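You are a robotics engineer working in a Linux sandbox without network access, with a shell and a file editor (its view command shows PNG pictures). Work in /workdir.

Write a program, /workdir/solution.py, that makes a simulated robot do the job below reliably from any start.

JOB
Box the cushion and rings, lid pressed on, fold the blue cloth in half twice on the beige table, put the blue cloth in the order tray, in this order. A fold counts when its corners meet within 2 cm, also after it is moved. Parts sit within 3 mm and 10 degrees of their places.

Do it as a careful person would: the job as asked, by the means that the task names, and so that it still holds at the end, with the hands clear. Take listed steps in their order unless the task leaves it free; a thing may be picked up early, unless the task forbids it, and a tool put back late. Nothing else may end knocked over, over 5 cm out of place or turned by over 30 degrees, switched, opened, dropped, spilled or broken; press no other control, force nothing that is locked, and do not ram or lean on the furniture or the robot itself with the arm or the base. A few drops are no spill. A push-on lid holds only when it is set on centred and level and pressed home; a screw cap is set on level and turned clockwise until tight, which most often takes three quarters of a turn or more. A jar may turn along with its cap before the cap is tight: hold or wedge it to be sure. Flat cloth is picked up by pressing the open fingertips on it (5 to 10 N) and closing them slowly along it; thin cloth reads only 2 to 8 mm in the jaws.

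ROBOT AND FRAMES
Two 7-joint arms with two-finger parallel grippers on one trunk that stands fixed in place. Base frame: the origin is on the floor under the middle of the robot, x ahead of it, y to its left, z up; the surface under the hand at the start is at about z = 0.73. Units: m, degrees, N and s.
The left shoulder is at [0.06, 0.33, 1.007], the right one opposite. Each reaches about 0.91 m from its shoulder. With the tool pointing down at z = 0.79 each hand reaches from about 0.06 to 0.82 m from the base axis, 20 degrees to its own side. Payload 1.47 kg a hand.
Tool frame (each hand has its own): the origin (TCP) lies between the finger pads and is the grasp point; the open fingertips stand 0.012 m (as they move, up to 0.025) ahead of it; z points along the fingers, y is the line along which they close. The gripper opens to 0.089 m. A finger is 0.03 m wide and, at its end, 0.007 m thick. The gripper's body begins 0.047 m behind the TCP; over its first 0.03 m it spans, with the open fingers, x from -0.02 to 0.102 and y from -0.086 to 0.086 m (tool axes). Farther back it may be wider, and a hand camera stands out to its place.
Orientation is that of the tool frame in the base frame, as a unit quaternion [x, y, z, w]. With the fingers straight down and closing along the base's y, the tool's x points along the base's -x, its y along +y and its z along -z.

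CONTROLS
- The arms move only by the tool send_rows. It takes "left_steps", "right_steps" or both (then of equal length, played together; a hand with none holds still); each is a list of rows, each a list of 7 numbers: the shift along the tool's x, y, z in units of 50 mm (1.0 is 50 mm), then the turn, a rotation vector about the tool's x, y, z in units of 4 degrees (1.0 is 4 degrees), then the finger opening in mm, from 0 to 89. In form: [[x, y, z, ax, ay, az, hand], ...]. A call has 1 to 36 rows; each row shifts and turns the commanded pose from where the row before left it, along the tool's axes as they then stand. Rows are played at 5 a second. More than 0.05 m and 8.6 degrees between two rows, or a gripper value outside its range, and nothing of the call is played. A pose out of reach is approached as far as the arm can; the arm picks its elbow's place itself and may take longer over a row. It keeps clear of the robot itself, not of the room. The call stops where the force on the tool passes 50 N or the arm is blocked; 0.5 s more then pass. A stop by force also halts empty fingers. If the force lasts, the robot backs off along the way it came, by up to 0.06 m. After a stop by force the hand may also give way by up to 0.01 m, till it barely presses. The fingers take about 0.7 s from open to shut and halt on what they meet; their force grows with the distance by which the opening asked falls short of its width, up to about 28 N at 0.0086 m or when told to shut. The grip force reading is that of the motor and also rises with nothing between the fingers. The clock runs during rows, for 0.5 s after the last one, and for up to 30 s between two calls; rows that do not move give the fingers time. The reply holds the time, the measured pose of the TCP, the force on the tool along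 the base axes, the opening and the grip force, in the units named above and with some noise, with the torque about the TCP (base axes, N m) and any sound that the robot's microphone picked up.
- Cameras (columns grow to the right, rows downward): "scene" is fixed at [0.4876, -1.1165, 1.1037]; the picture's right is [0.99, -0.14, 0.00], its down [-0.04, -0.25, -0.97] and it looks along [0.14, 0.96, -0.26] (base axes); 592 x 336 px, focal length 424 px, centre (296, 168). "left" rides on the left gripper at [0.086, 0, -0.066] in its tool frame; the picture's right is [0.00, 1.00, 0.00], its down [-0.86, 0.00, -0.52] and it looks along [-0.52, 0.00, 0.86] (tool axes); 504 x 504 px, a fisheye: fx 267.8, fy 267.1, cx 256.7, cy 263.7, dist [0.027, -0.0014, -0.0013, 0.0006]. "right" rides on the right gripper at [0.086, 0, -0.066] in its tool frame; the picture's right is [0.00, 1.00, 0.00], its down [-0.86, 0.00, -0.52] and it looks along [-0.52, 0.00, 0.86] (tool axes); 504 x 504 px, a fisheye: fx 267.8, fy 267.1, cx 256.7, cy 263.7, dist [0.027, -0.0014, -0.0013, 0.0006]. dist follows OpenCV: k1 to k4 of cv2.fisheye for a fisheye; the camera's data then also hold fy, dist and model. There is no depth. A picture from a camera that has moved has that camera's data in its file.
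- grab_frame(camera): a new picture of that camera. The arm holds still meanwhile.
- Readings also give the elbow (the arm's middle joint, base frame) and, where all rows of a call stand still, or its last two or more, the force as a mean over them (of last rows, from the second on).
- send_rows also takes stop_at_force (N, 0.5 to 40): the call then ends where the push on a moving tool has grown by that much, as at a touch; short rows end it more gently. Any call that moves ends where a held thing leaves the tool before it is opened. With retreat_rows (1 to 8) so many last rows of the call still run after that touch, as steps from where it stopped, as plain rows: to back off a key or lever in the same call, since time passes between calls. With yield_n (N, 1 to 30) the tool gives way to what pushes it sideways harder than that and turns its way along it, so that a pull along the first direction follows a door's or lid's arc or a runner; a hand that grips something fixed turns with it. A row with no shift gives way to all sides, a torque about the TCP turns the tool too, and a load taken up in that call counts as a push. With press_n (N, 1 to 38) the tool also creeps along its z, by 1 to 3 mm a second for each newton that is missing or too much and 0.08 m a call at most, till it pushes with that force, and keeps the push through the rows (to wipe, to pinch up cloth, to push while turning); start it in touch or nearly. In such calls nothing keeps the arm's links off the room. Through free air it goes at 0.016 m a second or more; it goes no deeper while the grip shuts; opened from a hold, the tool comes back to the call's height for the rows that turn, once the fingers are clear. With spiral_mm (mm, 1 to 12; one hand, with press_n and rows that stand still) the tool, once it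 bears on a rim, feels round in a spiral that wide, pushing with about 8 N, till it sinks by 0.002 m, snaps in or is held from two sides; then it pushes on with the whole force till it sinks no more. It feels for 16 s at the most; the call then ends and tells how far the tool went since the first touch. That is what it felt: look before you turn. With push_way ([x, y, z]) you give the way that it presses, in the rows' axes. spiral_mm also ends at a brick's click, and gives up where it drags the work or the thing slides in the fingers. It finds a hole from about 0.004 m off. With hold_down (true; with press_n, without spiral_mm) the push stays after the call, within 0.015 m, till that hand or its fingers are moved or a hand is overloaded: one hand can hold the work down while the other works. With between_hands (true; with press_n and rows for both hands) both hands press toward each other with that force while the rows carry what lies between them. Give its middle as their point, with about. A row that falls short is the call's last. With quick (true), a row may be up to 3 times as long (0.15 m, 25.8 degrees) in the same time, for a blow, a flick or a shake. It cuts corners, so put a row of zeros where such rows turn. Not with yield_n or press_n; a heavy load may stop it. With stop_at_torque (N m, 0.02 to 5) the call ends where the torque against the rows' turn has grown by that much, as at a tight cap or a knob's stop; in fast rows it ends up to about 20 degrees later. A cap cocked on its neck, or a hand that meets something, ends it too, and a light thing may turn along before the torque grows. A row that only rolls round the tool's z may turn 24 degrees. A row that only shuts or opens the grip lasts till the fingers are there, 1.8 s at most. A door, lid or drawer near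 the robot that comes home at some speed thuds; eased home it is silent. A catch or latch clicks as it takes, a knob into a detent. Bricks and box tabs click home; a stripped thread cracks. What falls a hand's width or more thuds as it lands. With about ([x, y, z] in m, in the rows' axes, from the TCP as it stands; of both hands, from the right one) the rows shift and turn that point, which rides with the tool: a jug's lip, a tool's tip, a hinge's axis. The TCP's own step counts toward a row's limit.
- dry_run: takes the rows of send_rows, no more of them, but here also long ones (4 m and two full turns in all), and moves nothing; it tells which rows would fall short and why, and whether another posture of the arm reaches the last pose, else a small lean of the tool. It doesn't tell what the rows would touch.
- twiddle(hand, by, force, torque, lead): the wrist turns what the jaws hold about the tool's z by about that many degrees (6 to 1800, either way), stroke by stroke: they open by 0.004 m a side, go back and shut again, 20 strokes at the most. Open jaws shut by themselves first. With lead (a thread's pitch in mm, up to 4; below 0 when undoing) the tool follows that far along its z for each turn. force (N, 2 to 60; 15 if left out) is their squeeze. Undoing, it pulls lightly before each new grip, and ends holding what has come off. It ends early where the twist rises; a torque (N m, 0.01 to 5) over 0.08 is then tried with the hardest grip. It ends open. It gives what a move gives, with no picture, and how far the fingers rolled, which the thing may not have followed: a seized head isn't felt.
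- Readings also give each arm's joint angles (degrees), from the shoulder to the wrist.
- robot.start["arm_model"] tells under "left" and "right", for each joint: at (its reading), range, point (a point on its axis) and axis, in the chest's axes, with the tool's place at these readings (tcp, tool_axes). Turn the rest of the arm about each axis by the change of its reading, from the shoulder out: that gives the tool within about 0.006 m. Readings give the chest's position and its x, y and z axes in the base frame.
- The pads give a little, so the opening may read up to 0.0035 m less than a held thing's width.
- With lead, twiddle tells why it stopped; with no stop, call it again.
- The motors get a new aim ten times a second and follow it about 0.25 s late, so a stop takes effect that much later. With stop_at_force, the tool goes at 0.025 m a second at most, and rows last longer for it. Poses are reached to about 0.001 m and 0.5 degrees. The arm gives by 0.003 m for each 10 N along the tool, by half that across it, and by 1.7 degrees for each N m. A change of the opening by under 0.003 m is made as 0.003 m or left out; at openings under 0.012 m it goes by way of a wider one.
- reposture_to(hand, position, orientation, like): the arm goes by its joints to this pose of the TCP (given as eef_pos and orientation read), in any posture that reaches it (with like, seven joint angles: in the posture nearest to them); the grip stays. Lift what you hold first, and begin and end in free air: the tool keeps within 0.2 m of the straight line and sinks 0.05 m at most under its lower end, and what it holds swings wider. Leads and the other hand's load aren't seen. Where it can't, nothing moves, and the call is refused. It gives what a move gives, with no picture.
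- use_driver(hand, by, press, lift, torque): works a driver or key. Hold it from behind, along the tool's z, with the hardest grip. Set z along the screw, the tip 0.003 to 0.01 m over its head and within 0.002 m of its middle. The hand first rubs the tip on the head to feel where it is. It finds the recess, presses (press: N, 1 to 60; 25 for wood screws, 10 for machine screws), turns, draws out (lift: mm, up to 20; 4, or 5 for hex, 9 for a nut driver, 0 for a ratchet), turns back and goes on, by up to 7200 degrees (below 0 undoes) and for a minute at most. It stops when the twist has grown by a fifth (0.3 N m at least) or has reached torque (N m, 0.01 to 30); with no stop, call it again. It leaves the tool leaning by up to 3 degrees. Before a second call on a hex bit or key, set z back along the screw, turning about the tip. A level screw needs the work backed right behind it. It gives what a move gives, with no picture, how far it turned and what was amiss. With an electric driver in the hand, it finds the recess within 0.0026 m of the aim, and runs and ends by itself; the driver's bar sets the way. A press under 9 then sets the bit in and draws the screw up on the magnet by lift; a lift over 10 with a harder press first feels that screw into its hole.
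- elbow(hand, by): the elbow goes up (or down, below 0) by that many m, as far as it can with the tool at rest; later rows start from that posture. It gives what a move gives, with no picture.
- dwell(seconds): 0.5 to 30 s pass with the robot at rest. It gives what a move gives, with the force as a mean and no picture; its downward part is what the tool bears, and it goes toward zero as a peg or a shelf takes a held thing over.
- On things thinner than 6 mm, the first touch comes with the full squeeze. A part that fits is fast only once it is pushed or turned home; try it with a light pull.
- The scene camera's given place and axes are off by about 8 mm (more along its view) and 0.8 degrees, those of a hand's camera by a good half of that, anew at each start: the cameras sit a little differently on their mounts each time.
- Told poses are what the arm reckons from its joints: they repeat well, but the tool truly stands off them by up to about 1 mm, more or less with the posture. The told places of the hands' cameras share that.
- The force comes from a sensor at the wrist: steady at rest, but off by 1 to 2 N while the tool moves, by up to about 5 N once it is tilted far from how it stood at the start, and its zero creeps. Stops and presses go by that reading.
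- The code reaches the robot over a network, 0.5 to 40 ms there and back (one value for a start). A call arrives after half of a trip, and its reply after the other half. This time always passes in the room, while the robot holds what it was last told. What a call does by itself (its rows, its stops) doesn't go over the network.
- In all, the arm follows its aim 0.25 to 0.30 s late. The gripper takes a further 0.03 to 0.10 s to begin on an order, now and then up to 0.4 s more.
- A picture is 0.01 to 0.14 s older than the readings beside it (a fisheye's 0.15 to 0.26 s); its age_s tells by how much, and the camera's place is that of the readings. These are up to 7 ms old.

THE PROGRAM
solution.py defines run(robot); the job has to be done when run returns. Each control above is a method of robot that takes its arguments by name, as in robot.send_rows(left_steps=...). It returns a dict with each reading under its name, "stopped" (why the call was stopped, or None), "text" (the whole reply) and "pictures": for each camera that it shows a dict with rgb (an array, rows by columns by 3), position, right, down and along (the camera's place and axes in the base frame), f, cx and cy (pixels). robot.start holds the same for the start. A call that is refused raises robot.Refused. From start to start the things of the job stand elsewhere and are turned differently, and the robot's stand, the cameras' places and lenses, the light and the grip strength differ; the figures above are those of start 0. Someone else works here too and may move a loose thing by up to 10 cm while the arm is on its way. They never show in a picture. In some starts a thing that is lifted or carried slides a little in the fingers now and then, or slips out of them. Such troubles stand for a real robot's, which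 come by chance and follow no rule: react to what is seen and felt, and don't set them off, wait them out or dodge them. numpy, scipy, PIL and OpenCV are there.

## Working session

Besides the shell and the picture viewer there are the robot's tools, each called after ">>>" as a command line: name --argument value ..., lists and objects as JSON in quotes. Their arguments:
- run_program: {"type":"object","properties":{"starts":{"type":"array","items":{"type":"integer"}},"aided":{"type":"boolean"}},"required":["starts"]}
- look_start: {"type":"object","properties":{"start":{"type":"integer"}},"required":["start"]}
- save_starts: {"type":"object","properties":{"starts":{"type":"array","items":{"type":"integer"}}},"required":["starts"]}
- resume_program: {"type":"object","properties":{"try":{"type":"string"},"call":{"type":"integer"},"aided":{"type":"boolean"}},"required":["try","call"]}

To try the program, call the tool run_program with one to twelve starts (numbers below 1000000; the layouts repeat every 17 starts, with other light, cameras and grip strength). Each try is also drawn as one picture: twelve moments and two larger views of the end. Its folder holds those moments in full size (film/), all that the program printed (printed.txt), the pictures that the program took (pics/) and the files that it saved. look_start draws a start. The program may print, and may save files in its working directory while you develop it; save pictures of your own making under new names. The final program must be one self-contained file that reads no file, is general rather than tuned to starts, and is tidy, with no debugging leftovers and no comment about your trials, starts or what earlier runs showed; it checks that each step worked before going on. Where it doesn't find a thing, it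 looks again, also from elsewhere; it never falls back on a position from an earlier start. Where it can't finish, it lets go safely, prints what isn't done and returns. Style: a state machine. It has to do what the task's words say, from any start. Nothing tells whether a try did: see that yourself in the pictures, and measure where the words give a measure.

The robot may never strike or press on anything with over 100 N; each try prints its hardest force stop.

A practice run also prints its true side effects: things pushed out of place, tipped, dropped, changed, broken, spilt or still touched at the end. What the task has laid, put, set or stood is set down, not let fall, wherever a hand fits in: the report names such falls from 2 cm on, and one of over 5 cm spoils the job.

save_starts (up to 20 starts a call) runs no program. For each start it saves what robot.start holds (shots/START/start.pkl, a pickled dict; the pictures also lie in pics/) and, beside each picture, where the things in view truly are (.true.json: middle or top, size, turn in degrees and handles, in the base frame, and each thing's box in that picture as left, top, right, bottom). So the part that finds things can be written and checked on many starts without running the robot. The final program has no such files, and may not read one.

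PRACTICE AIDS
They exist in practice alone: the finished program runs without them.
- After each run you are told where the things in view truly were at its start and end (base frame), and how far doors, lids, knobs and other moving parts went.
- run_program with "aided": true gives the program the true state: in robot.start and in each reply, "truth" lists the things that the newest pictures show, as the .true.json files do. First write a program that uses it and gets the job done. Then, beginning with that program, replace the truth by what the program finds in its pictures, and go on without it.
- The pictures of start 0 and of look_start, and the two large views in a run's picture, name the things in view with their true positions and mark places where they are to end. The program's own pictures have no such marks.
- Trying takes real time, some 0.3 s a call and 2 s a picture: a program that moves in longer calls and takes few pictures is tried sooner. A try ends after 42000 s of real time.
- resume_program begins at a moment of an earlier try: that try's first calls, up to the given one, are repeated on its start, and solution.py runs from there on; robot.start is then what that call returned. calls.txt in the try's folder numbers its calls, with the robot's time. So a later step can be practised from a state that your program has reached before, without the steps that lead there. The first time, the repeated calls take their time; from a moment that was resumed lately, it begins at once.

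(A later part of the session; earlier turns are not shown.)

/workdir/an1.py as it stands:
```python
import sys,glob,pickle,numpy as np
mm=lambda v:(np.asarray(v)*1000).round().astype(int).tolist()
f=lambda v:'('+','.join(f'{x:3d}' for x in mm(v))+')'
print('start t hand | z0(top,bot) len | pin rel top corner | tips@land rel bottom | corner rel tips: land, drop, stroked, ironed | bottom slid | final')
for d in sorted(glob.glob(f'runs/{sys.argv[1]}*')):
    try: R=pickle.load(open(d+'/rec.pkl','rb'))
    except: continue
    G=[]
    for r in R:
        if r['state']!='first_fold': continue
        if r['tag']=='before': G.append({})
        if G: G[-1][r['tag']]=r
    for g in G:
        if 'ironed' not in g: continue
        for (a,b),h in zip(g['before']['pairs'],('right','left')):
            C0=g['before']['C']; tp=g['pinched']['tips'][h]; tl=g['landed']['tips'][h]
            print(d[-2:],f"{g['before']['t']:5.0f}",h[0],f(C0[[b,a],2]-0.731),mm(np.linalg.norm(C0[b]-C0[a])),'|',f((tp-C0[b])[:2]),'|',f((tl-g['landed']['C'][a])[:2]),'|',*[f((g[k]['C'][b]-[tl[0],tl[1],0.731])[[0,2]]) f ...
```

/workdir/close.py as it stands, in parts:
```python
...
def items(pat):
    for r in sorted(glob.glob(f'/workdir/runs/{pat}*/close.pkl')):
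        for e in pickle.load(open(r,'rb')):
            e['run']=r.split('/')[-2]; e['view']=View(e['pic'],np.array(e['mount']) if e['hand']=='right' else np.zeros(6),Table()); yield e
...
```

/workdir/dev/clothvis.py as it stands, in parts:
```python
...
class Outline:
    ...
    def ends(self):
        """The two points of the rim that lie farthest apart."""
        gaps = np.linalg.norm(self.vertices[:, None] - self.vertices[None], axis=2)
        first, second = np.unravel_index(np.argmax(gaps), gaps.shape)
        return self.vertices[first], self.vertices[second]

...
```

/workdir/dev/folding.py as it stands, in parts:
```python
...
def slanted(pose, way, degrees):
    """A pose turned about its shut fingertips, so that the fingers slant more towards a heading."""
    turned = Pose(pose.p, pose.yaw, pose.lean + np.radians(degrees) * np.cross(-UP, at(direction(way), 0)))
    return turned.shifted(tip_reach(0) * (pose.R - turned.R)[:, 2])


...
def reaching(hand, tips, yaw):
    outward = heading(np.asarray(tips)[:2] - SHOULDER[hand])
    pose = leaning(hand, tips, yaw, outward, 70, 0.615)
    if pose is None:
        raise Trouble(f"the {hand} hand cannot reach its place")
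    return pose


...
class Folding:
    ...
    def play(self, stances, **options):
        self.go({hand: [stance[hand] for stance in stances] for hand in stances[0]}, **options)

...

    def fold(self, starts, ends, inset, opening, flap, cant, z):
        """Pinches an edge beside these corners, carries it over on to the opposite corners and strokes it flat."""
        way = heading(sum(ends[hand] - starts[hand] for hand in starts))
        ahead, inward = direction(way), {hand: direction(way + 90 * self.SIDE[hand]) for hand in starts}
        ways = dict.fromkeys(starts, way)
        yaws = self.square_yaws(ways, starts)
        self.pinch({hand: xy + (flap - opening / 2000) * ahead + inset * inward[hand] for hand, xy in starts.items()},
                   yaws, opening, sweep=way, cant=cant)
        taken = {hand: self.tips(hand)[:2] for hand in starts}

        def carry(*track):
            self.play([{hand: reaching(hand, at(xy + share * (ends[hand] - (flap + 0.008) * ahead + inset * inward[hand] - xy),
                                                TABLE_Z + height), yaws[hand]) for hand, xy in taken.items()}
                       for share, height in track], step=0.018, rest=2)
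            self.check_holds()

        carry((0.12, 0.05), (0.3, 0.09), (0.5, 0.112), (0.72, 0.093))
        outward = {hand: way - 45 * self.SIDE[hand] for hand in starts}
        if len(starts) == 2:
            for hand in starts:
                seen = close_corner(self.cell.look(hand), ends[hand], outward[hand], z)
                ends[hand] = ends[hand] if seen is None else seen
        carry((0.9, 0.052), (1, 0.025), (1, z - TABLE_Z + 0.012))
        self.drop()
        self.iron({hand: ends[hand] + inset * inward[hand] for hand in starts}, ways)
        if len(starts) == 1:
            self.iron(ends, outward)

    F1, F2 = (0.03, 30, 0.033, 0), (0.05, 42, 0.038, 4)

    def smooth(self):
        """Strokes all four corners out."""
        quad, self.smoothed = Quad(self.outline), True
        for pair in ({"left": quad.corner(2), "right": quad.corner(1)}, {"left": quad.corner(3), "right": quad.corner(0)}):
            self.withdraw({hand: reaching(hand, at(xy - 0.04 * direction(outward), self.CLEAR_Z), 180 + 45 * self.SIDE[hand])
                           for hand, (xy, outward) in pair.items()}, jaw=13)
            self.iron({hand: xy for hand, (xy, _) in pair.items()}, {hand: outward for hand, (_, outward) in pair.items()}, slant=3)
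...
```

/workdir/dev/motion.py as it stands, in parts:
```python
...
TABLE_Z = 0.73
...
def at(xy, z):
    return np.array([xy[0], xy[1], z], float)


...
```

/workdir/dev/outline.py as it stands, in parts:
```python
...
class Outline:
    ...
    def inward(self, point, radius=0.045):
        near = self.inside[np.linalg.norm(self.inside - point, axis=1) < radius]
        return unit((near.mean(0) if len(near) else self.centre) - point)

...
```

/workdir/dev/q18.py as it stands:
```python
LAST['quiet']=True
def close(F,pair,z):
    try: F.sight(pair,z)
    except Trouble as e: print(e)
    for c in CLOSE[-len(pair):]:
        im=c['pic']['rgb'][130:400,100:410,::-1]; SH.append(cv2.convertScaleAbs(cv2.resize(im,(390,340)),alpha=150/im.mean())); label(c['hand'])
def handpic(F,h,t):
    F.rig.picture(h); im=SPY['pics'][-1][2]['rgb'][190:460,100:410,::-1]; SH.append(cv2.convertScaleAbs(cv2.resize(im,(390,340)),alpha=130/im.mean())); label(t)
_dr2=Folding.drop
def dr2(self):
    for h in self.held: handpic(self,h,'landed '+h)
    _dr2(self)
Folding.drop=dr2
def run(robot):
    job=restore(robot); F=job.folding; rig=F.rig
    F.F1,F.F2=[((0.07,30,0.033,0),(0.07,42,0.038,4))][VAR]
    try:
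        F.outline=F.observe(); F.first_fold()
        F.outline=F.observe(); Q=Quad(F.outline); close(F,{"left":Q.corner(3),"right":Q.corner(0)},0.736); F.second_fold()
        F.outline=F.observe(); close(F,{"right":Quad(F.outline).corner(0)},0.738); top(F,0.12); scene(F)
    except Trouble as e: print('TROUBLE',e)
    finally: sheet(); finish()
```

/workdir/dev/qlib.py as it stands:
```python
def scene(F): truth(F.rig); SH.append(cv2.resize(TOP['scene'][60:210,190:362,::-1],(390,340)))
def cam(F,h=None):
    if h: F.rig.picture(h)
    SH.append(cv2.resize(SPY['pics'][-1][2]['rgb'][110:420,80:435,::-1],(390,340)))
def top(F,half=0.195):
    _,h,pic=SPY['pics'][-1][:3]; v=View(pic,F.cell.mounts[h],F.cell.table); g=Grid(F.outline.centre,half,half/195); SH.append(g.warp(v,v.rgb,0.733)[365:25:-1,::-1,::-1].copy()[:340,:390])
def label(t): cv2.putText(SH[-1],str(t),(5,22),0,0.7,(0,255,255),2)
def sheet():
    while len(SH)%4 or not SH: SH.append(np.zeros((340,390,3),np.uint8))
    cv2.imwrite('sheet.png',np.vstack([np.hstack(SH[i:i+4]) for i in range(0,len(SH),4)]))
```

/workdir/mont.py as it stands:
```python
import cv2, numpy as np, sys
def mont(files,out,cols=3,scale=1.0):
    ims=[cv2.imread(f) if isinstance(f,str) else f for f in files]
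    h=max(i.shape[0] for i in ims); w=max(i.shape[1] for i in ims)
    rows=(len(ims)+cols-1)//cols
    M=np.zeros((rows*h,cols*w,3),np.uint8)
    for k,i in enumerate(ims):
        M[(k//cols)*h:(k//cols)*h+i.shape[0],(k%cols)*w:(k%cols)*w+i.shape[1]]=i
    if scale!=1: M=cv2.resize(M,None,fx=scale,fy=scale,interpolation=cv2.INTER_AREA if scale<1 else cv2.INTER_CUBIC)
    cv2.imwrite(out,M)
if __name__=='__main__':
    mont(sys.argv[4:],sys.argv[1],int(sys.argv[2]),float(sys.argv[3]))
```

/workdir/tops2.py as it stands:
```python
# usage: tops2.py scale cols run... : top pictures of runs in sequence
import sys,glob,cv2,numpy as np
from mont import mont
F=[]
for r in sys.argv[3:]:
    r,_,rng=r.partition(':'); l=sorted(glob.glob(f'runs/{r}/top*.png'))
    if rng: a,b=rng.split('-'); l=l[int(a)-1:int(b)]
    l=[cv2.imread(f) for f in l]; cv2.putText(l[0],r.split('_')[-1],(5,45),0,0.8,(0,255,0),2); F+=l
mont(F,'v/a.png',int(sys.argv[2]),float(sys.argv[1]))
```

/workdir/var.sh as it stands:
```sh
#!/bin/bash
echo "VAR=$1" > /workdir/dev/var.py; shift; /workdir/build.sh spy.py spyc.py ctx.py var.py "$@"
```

View /workdir/v/a.png

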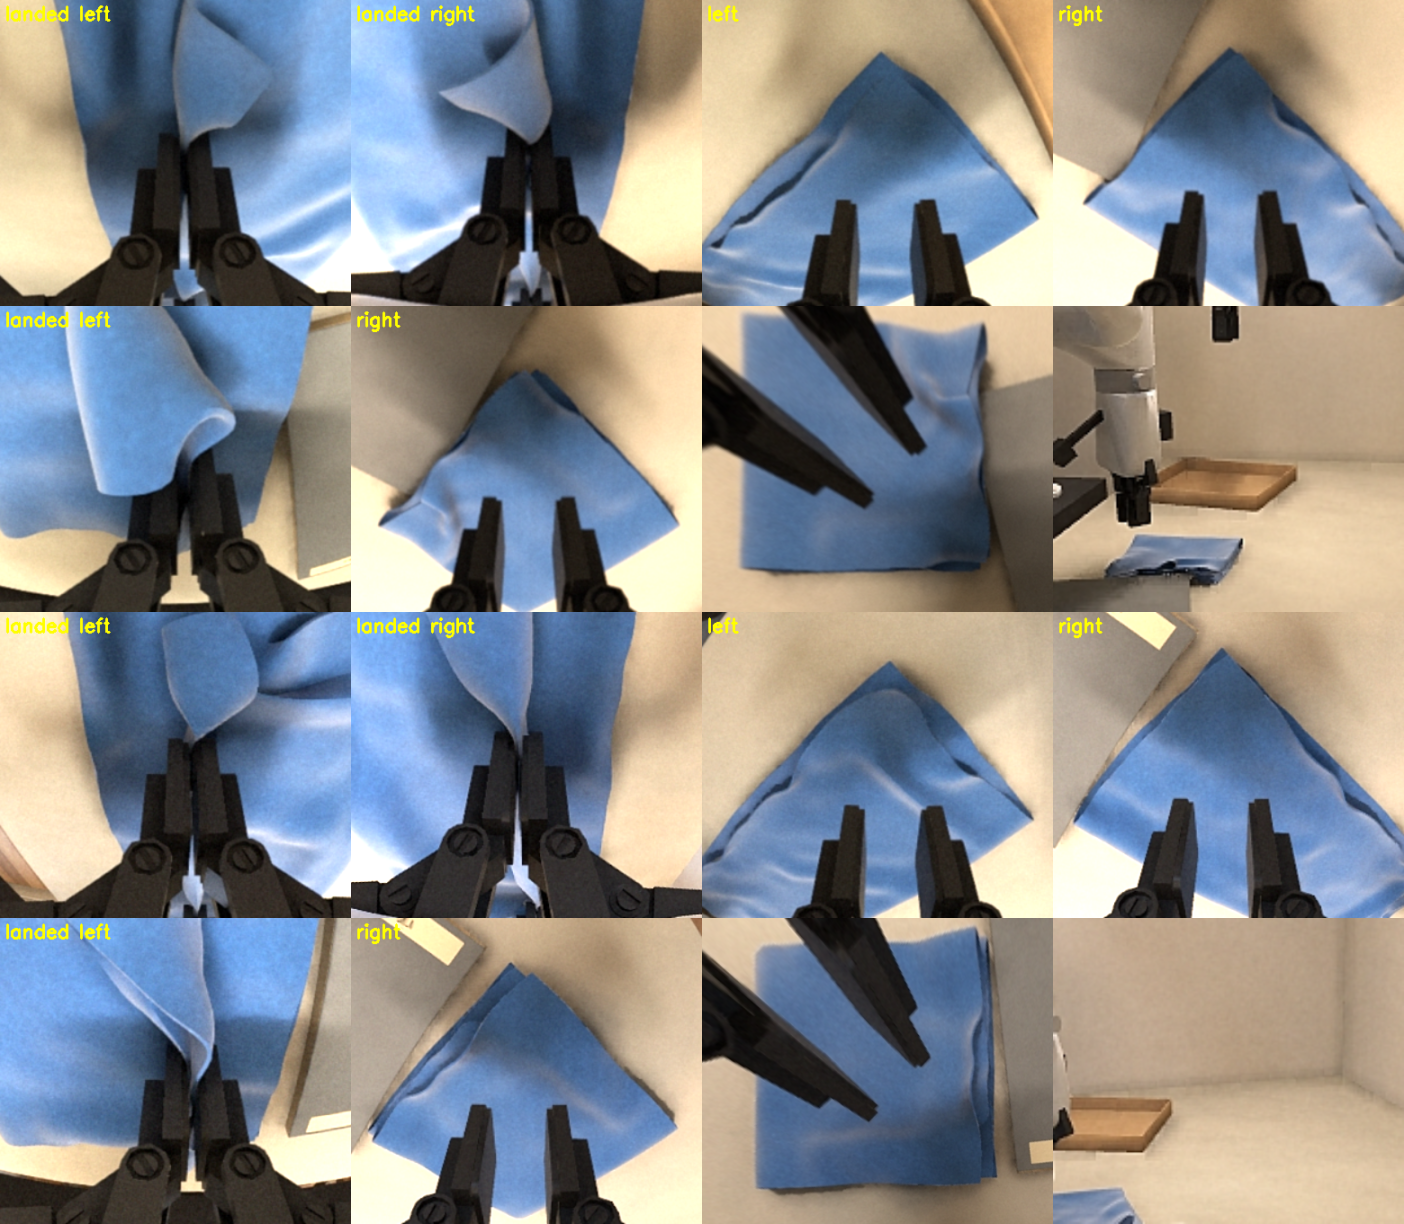

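```bash
cd /workdir
python3 - <<'E'
s=open('dev/folding.py').read()
s=s.replace("def fold(self, starts, ends, inset, opening, flap, cant, z):","def fold(self, starts, ends, inset, opening, flap, cant, slant, z):")
s=s.replace('''            self.play([{hand: reaching(hand, at(xy + share * (ends[hand] - (flap + 0.008) * ahead + inset * inward[hand] - xy),
                                                TABLE_Z + height), yaws[hand]) for hand, xy in taken.items()}
''','''            self.play([{hand: slanted(reaching(hand, at(xy + share * (ends[hand] - (flap + self.EXTRA) * ahead + inset * inward[hand] - xy),
                                                        TABLE_Z + height), yaws[hand]), way + 180, share * slant) for hand, xy in taken.items()}
''')
s=s.replace("F1, F2 = (0.03, 30, 0.033, 0), (0.05, 42, 0.038, 4)","F1, F2, EXTRA = (0.03, 30, 0.033, 0, 0), (0.05, 42, 0.038, 4, 0), 0.005")
open('dev/folding.py','w').write(s)
s=open('dev/q18.py').read()
s=s.replace("[((0.07,30,0.033,0),(0.07,42,0.038,4))]","[((0.07,36,0.032,4,15),(0.075,42,0.038,4,20))]")
open('dev/q18.py','w').write(s)
E
./var.sh 0 qlib.py q18.py; cat > show.sh <<'E'
#!/bin/bash
cd /workdir; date; F=""; for n in "$@"; do tail -q -n +3 runs/${n}_start*/log.txt | grep -v "^END" | cut -c8-; python3 an1.py $n | tail -n +2 | cut -c10-; F="$F $(ls runs/${n}_*/sheet.png)"; done; rm -f v/a.png; python3 mont.py v/a.png 1 ${S:-0.8} $F
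E
chmod +x show.sh
```

```text
(no output)
```

>>> resume_program --try "069_start37" --call 249 --aided true

```text
start 37: the program ran to its end; ended at 542 s after 93 calls; force stops 0; side effects: none; picture: runs/072_start37/film.png
truly, at the start (base frame, m): ring box middle [0.292, -0.216, 0.747], turned 126.0 degrees; ring cushion middle [0.439, -0.122, 0.751], turned -162.0 degrees; copper ring middle [0.392, -0.191, 0.75], turned 118.0 degrees; copper ring middle [0.266, -0.353, 0.741], turned -18.0 degrees; copper ring middle [0.324, -0.357, 0.741], turned 132.0 degrees; ring box lid middle [0.292, -0.05, 0.754], turned -125.0 degrees; blue cloth middle [0.431, 0.129, 0.746], its own corners [[0.494, 0.043, 0.731], [0.43, 0.132, 0.731], [0.338, 0.237, 0.731], [0.498, 0.132, 0.731]], 28% lying open; beige table top [0.596, 0.152, 0.73], turned 90.0 degrees; order tray top [0.382, 0.446, 0.734], turned -100.0 degrees; grey work board middle [0.377, -0.156, 0.737], turned -75.0 degrees; order tray middle [0.382, 0.446, 0.744], turned -100.0 degrees
truly, at the end (base frame, m): ring box middle [0.609, -0.26, 0.738], turned -177.0 degrees; ring box lid middle [0.609, -0.26, 0.762], turned -177.0 degrees; blue cloth middle [0.408, 0.043, 0.737], its own corners [[0.333, -0.019, 0.733], [0.328, -0.021, 0.731], [0.327, -0.034, 0.742], [0.334, -0.03, 0.733]], 26% lying open; beige table top [0.596, 0.152, 0.73], turned 90.0 degrees; order tray top [0.382, 0.446, 0.734], turned -100.0 degrees; grey work board middle [0.377, -0.157, 0.737], turned -75.0 degrees; order tray middle [0.382, 0.446, 0.744], turned -100.0 degrees; purple bead middle [0.574, -0.238, 0.521], turned -90.0 degrees; black work board middle [0.636, -0.143, 0.516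], turned -90.0 degrees
```

>>> resume_program --try "069_start42" --call 283 --aided true

```text
start 42: the program ran to its end; ended at 593 s after 95 calls; force stops 0; side effects: none; picture: runs/073_start42/film.png
truly, at the start (base frame, m): ring box middle [0.622, -0.084, 0.744], turned 16.0 degrees; ring cushion middle [0.443, -0.346, 0.742], turned 151.0 degrees; copper ring middle [0.515, -0.189, 0.75], turned 81.0 degrees; copper ring middle [0.401, -0.079, 0.75], turned -85.0 degrees; copper ring middle [0.511, -0.086, 0.75], turned 179.0 degrees; ring box lid middle [0.64, -0.166, 0.751], turned 18.0 degrees; blue cloth middle [0.474, 0.145, 0.747], its own corners [[0.54, 0.068, 0.732], [0.479, 0.16, 0.731], [0.395, 0.243, 0.731], [0.532, 0.136, 0.731]], 26% lying open; beige table top [0.696, 0.152, 0.73], turned 90.0 degrees; order tray top [0.529, 0.445, 0.734], turned -113.0 degrees; grey work board middle [0.503, -0.155, 0.737], turned -86.0 degrees; order tray middle [0.529, 0.445, 0.744], turned -113.0 degrees
truly, at the end (base frame, m): ring box middle [0.714, -0.266, 0.738], turned 4.0 degrees; ring box lid middle [0.714, -0.266, 0.762], turned 4.0 degrees; blue cloth middle [0.446, 0.034, 0.739], its own corners [[0.387, -0.051, 0.736], [0.384, -0.052, 0.734], [0.326, 0.071, 0.738], [0.384, -0.063, 0.735]], 32% lying open; beige table top [0.696, 0.152, 0.73], turned 90.0 degrees; order tray top [0.529, 0.445, 0.734], turned -113.0 degrees; grey work board middle [0.501, -0.161, 0.737], turned -84.0 degrees; order tray middle [0.529, 0.445, 0.744], turned -113.0 degrees
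```

```bash
cd /workdir && ./show.sh 072 073
```

```text
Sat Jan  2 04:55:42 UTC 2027
observe top1 cover 1.07 true [312, 310, 300, 310] quad [314, 309, 309, 309] flaw 8
pinch l 2.8mm 5N r 2.8mm 5N
  first_ landed   60,11,28 60,-13,31 slid 5,0 4,1
  first_ ironed   5,2,2 10,-1,7 slid 4,-3 4,5
observe top2 cover 0.54 true [305, 6, 308, 12] quad [158, 317, 154, 309] flaw 6
  second pinched  4,2,2 36,292,27 39,298,18 slid 0,7
pinch l 3.9mm 23N
  second landed   4,2,2 26,50,43 27,58,38 slid 0,7
  second ironed   5,2,2 6,-9,2 -1,-13,11 slid 0,3 XY 16 3D 18
  second ironed   5,2,2 6,-9,2 -1,-13,11 slid 0,2 XY 16 3D 18
observe top3 cover 0.29 true [11, 6, 17, 12] quad [158, 163, 165, 160] flaw 9
r (  0,  1) 310 | (-27, 69) | ( 41, 66) | ( 19, 29) (-38,  2) (-36,  2) (-37,  2) | (  4, -3) | (  5,  2,  2)
l (  2,  0) 310 | (-34,-68) | ( 34,-68) | ( 26, 32) (-25,  8) (-23,  7) (-24,  8) | (  4,  5) | ( 10, -1,  7)
observe top1 cover 1.06 true [308, 308, 300, 308] quad [302, 308, 312, 311] flaw 8
pinch l 2.3mm 27N r 2.7mm 4N
  first_ landed   9,11,20 69,-15,18 slid 0,0 -1,1
  first_ ironed   3,4,3 8,-3,13 slid 2,-5 0,4
observe top2 cover 0.54 true [302, 6, 309, 16] quad [149, 319, 155, 311] flaw 7
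  second pinched  2,3,3 13,302,13 6,306,-3 slid 1,1
pinch l 9.4mm 27N
  second landed   2,2,1 8,55,29 -48,153,5 slid 1,0
  second ironed   1,1,1 18,2,3 -48,132,4 slid 2,-8 XY 146 3D 146
  second ironed   3,1,2 0,-11,1 -58,123,4 slid 1,-10 XY 146 3D 146
observe top3 cover 0.35
r (  0,  3) 308 | (-29, 70) | ( 38, 72) | (-29, 23) (-36,  5) (-32,  6) (-33,  6) | (  2, -5) | (  3,  4,  3)
l (  0,  0) 308 | (-31,-68) | ( 37,-68) | ( 32, 19) (-29, 15) (-27, 14) (-28, 14) | (  0,  4) | (  8, -3, 13)
```

View /workdir/v/a.png

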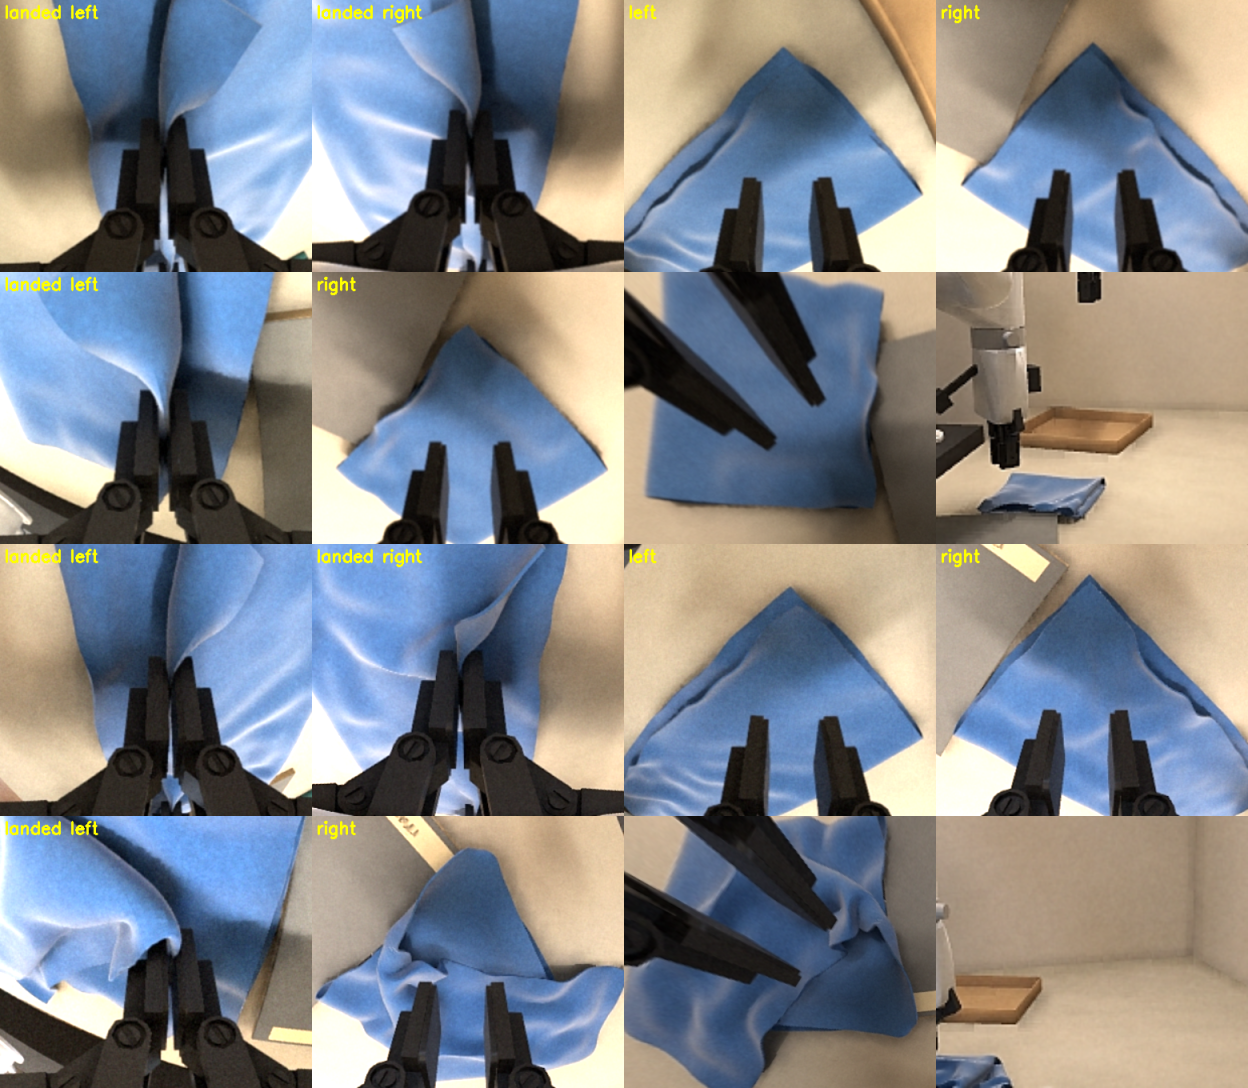

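```bash
cd /workdir; rm -f v/a.png; python3 tops2.py 0.45 8 069_start40:1-5 069_start35:7-25; grep -vE "^ *[0-9.]+ (measure|see_held|sink|shut|find_box|begin|empty|free_place|enter)" runs/069_start40/log.txt | sed -n '/^lane/,$p' | head -24 | cut -c1-150
```

```text
lane
CTX ([0.001221536816271682, 0.0006558314059012208, -0.0030748834254792465, -0.0018136718995352583, 0.003105334581167729, -0.0030351053447482063], [178
 217.4 find_lane lane [0.331 0.069] tray [0.436 0.418] [0.118 0.118] 58.0 true [0.442, 0.418, 0.734] 58.0
size up
 220.0 observe top1 cover 0.31
draw out
 239.0 pinch l 3.2mm 3N
open
 253.2 observe top2 cover 0.37
 269.2 pinch r 2.0mm 24N
open
 290.4 observe top3 cover 0.57 true [210, 120, 243, 290] quad [94, 264, 284, 341] flaw 17
 302.2 pinch r 0.0mm 20N
  trouble: the cloth is not between the fingers
open
 314.8 observe top4 cover 0.59 true [223, 120, 244, 286] quad [99, 268, 280, 341] flaw 16
 328.1 pinch r 2.0mm 25N
  trouble: the cloth is not between the fingers
open
size up
  trouble: the cloth was not found
size up
  trouble: the cloth was not found
size up
```

View /workdir/v/a.png

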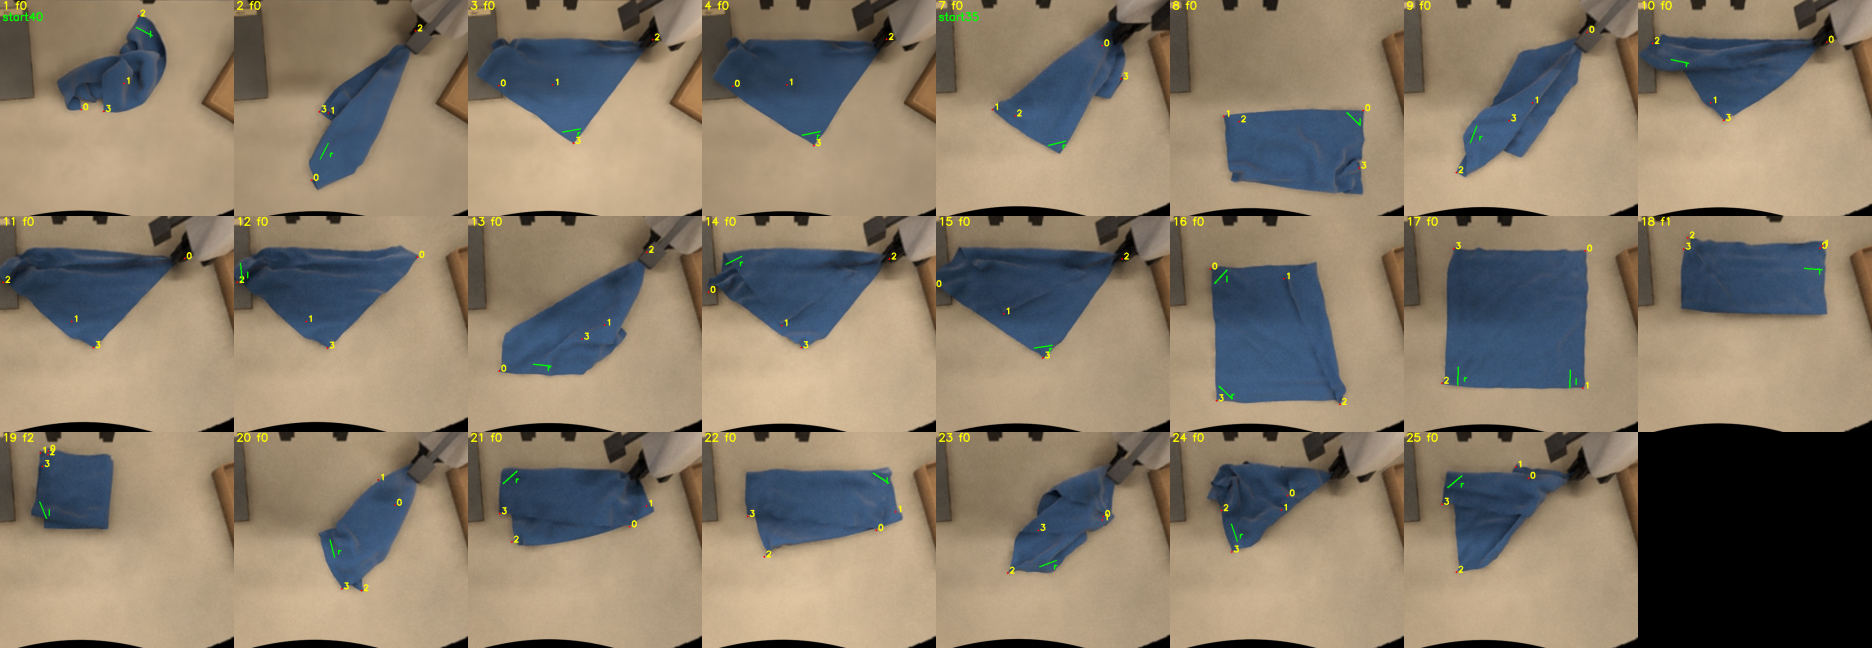

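```bash
cd /workdir && awk '$2>326 && $2<360' runs/069_start40/calls.txt | tr '\n' ';' | cut -c1-900; echo; ls runs/069_start40/film; echo; grep -v begin runs/069_start45/log.txt | cut -c1-170 | head -24; echo; grep -v begin runs/069_start43/log.txt | cut -c1-170 | head -64
```

```text
203 326.1 s send_rows;204 328.1 s send_rows;205 332.8 s send_rows;206 336.4 s send_rows;207 337.1 s send_rows;208 343.5 s send_rows;209 344.2 s send_rows;210 345.2 s send_rows;211 347.3 s send_rows;212 348.3 s send_rows;213 349.8 s send_rows;214 350.5 s send_rows;215 354.9 s send_rows;216 354.9 s grab_frame;217 357.6 s send_rows;218 357.6 s grab_frame;

00_0s.png
01_49s.png
02_89s.png
03_142s.png
04_207s.png
05_336s.png
06_467s.png
07_679s.png
08_799s.png
09_986s.png
10_1155s.png
11_1394s.png

survey
   9.2 free_place (np.float64(0.045), array([ 0.6037, -0.2848]))
   9.2 free_place (np.float64(0.0631547198183005), array([ 0.6252, -0.2972]))
set box
  13.0 measure box [0.4999 0.0172 0.74  ] yaw 89.7 tilt 1.0 sup 1.00 err [6.9 6.2 2. ] -0.3 truetilt 0
  21.8 shut w 0.0432 F 27.4
  25.8 see_held box [ 0.6252 -0.3036  0.7943] yaw -0.1 tilt 1.8 sup 0.76 err [ 5.2 -5.6  1.3] -0.1 truetilt 1 inhand [-0.2  6.  16.7] was [-0.3  0.  15.5]
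calibrate
  trouble: the views of the box disagree
calibrate
  trouble: the views of the box disagree
calibrate
  trouble: the views of the box disagree
calibrate
  trouble: the views of the box disagree
not done: the step 'calibrate' and all that follows it
END 98

survey
   9.2 free_place (np.float64(0.065), array([ 0.5697, -0.3825]))
   9.2 free_place (np.float64(0.065), array([ 0.5685, -0.3834]))
set box
  11.8 measure box [ 0.3704 -0.1284  0.7439] yaw -34.2 tilt 7.2 sup 1.00 err [ 0.4 -3.4  0.9] -0.2 truetilt 7
  19.9 shut w 0.043 F 27.1
  23.1 see_held box [ 0.5694 -0.3842  0.7859] yaw -0.0 tilt 0.2 sup 0.84 err [ 1.4 -2.2 -0.1] -0.0 truetilt 1 inhand [-0.5  1.8 22.8] was [-0.2  0.  15.1]
calibrate
  42.0 calibrate [-2.6  2.4  2.9] [ 0.23  0.21 -0.4 ]
cushion
  44.8 measure cushion [ 0.5065 -0.2083  0.749 ] yaw 31.7 tilt 9.7 sup 0.97 err [-0.5 -0.3  0. ] 0.7 truetilt 9
  51.3 shut w 0.0371 F 24.8
  53.8 find_box box [ 0.5683 -0.381   0.7375] yaw -0.2 tilt 0.1 sup 0.00 err [-0.7 -1.  -0.5] -0.2 truetilt 0
  53.8 see_held cushion [ 0.4943 -0.3823  0.8132] yaw -0.1 tilt 0.6 sup 0.81 err [-0.7 -0.3  0.2] -0.1 truetilt 1 inhand [-0.  -0.3 26.5] was [ 0.1  0.  26.7]
  57.7 sink short 16.9 off [ 0.2 -0. ] stop True
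  61.0 find_box box [ 0.5684 -0.38    0.7374] yaw 0.3 tilt 0.0 sup 0.00 err [-0.6 -0.  -0.6] 0.3 truetilt 0
  61.0 see_held cushion [ 0.4931 -0.3804  0.8094] yaw 0.2 tilt 0.7 sup 0.82 err [-0.9  0.6  0.4] 0.2 truetilt 1 inhand [-0.1 -0.3 30.5] was [ 0.1  0.  26.7]
  65.4 sink short 12.2 off [-0.4 -0.5] stop True
  71.8 enter_by_corner stop False F [-0.2 -0.4 -0.1]
  73.7 sink short 1.0 off [4.4 5.2] stop True
  79.8 find_box box [ 0.5737 -0.3744  0.7375] yaw 0.5 tilt 0.3 sup 0.00 err [-1.3  0.6 -0.5] 0.5 truetilt 0
ring
  81.0 find_box box [ 0.5739 -0.3745  0.7378] yaw 0.4 tilt 0.4 sup 0.00 err [-1.1  0.5 -0.2] 0.4 truetilt 0
  81.0 empty_pockets [-0.0263, 0.0, 0.0263]
  83.1 measure ring [ 0.3896 -0.2767  0.7485] yaw 100.8 tilt 2.0 sup 1.00 err [-0.4  0.3 -1.5] -0.2 truetilt 0
  91.2 shut w 0.008 F 27.7
  94.8 find_box box [ 0.574  -0.3742  0.7377] yaw 0.4 tilt 0.4 sup 0.00 err [-1.   0.8 -0.3] 0.4 truetilt 0
  94.8 see_held ring [ 0.4996 -0.3742  0.8141] yaw 0.6 tilt 0.5 sup 0.93 err [ 0.6 -0.2  1.1] 0.6 truetilt 1 inhand [ 0.2 -0.4 26.5] was [-0.4  0.  26.9]
  94.8 empty_pockets [-0.0263, 0.0, 0.0263]
 100.2 sink short 1.1 off [ 0.1 -0.1] stop True
ring
 106.3 find_box box [ 0.5748 -0.3745  0.7381] yaw 0.5 tilt 0.4 sup 0.00 err [-0.2  0.5  0.1] 0.5 truetilt 0
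 106.3 empty_pockets [0.0, 0.0263]
 108.9 measure ring [ 0.2502 -0.1583  0.7414] yaw -30.9 tilt 0.3 sup 1.00 err [ 0.2 -0.3  0.4] 0.1 truetilt 0
 117.0 shut w 0.008 F 28.0
 119.9 find_box box [ 0.5741 -0.3742  0.738 ] yaw 0.5 tilt 0.4 sup 0.00 err [-0.9  0.8  0. ] 0.5 truetilt 0
 119.9 see_held ring [ 0.4998 -0.376   0.8134] yaw 0.4 tilt 0.5 sup 0.95 err [-0.2 -0.   1.4] -0.6 truetilt 3 inhand [ 0.7 -0.3 26.6] was [-0.2  0.  27.3]
 119.9 empty_pockets [0.0, 0.0263]
 125.3 sink short 1.0 off [-0.2 -0.6] stop True
ring
 131.4 find_box box [ 0.5748 -0.3744  0.738 ] yaw 0.6 tilt 0.2 sup 0.00 err [-0.2  0.6 -0. ] 0.6 truetilt 0
 131.4 empty_pockets [0.0263]
 134.5 measure ring [ 0.272  -0.4432  0.7419] yaw -23.0 tilt 0.1 sup 0.96 err [ 0.  -0.2  0.9] 1.0 truetilt 0
 140.9 shut w 0.008 F 28.1
 143.5 find_box box [ 0.5751 -0.3745  0.738 ] yaw 0.5 tilt 0.5 sup 0.00 err [0.1 0.5 0. ] 0.5 truetilt 0
 143.5 see_held ring [ 0.5012 -0.3729  0.8139] yaw 0.8 tilt 0.1 sup 0.93 err [0.2 0.1 0.9] -0.2 truetilt 1 inhand [ 0.6 -0.1 26.2] was [ 0.2  0.  26.4]
 143.5 empty_pockets [0.0263]
 148.1 sink short 11.7 off [1.1 0.3] stop True
 154.0 enter_by_corner stop False F [-0.1 -0.4  0.2]
 156.0 sink short 1.1 off [-0.2  5.5] stop True
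ring
 162.2 find_box box [ 0.5754 -0.3702  0.7381] yaw 3.4 tilt 0.2 sup 0.00 err [-0.6  0.8  0.1] 0.4 truetilt 0
 162.2 empty_pockets []
lid
 164.3 measure lid [ 0.4137 -0.4207  0.7525] yaw -42.1 tilt 9.0 sup 1.00 err [-0.3  0.3  0.5] -0.1 truetilt 9
 171.3 shut w 0.0437 F 27.6
 173.9 find_box box [ 0.5748 -0.3705  0.7382] yaw 3.2 tilt 0.2 sup 0.00 err [-1.2  0.5  0.2] 0.2 truetilt 0
 173.9 see_held lid [ 0.5009 -0.3742  0.8171] yaw 3.6 tilt 0.3 sup 0.81 err [-1.1 -0.2  0.1] 0.6 truetilt 1 inhand [ 0.  -0.1 22.9] was [-0.1  0.  22.6]
 178.3 sink short 11.9 off [-0.  -0.5] stop True
 186.2 enter_by_corner stop False F [-0.3  0.  -0.2]
 187.6 sink short 5.0 off [4.1 4.9] stop True
 189.6 send {'heard': 'snap'} 
 194.2 measure cushion [ 0.4987 -0.2937  0.7413] yaw 85.1 tilt 27.3 sup 0.41 err [ -8.3  81.3 -55.7] 81.1 truetilt 1
 197.6 measure None
```

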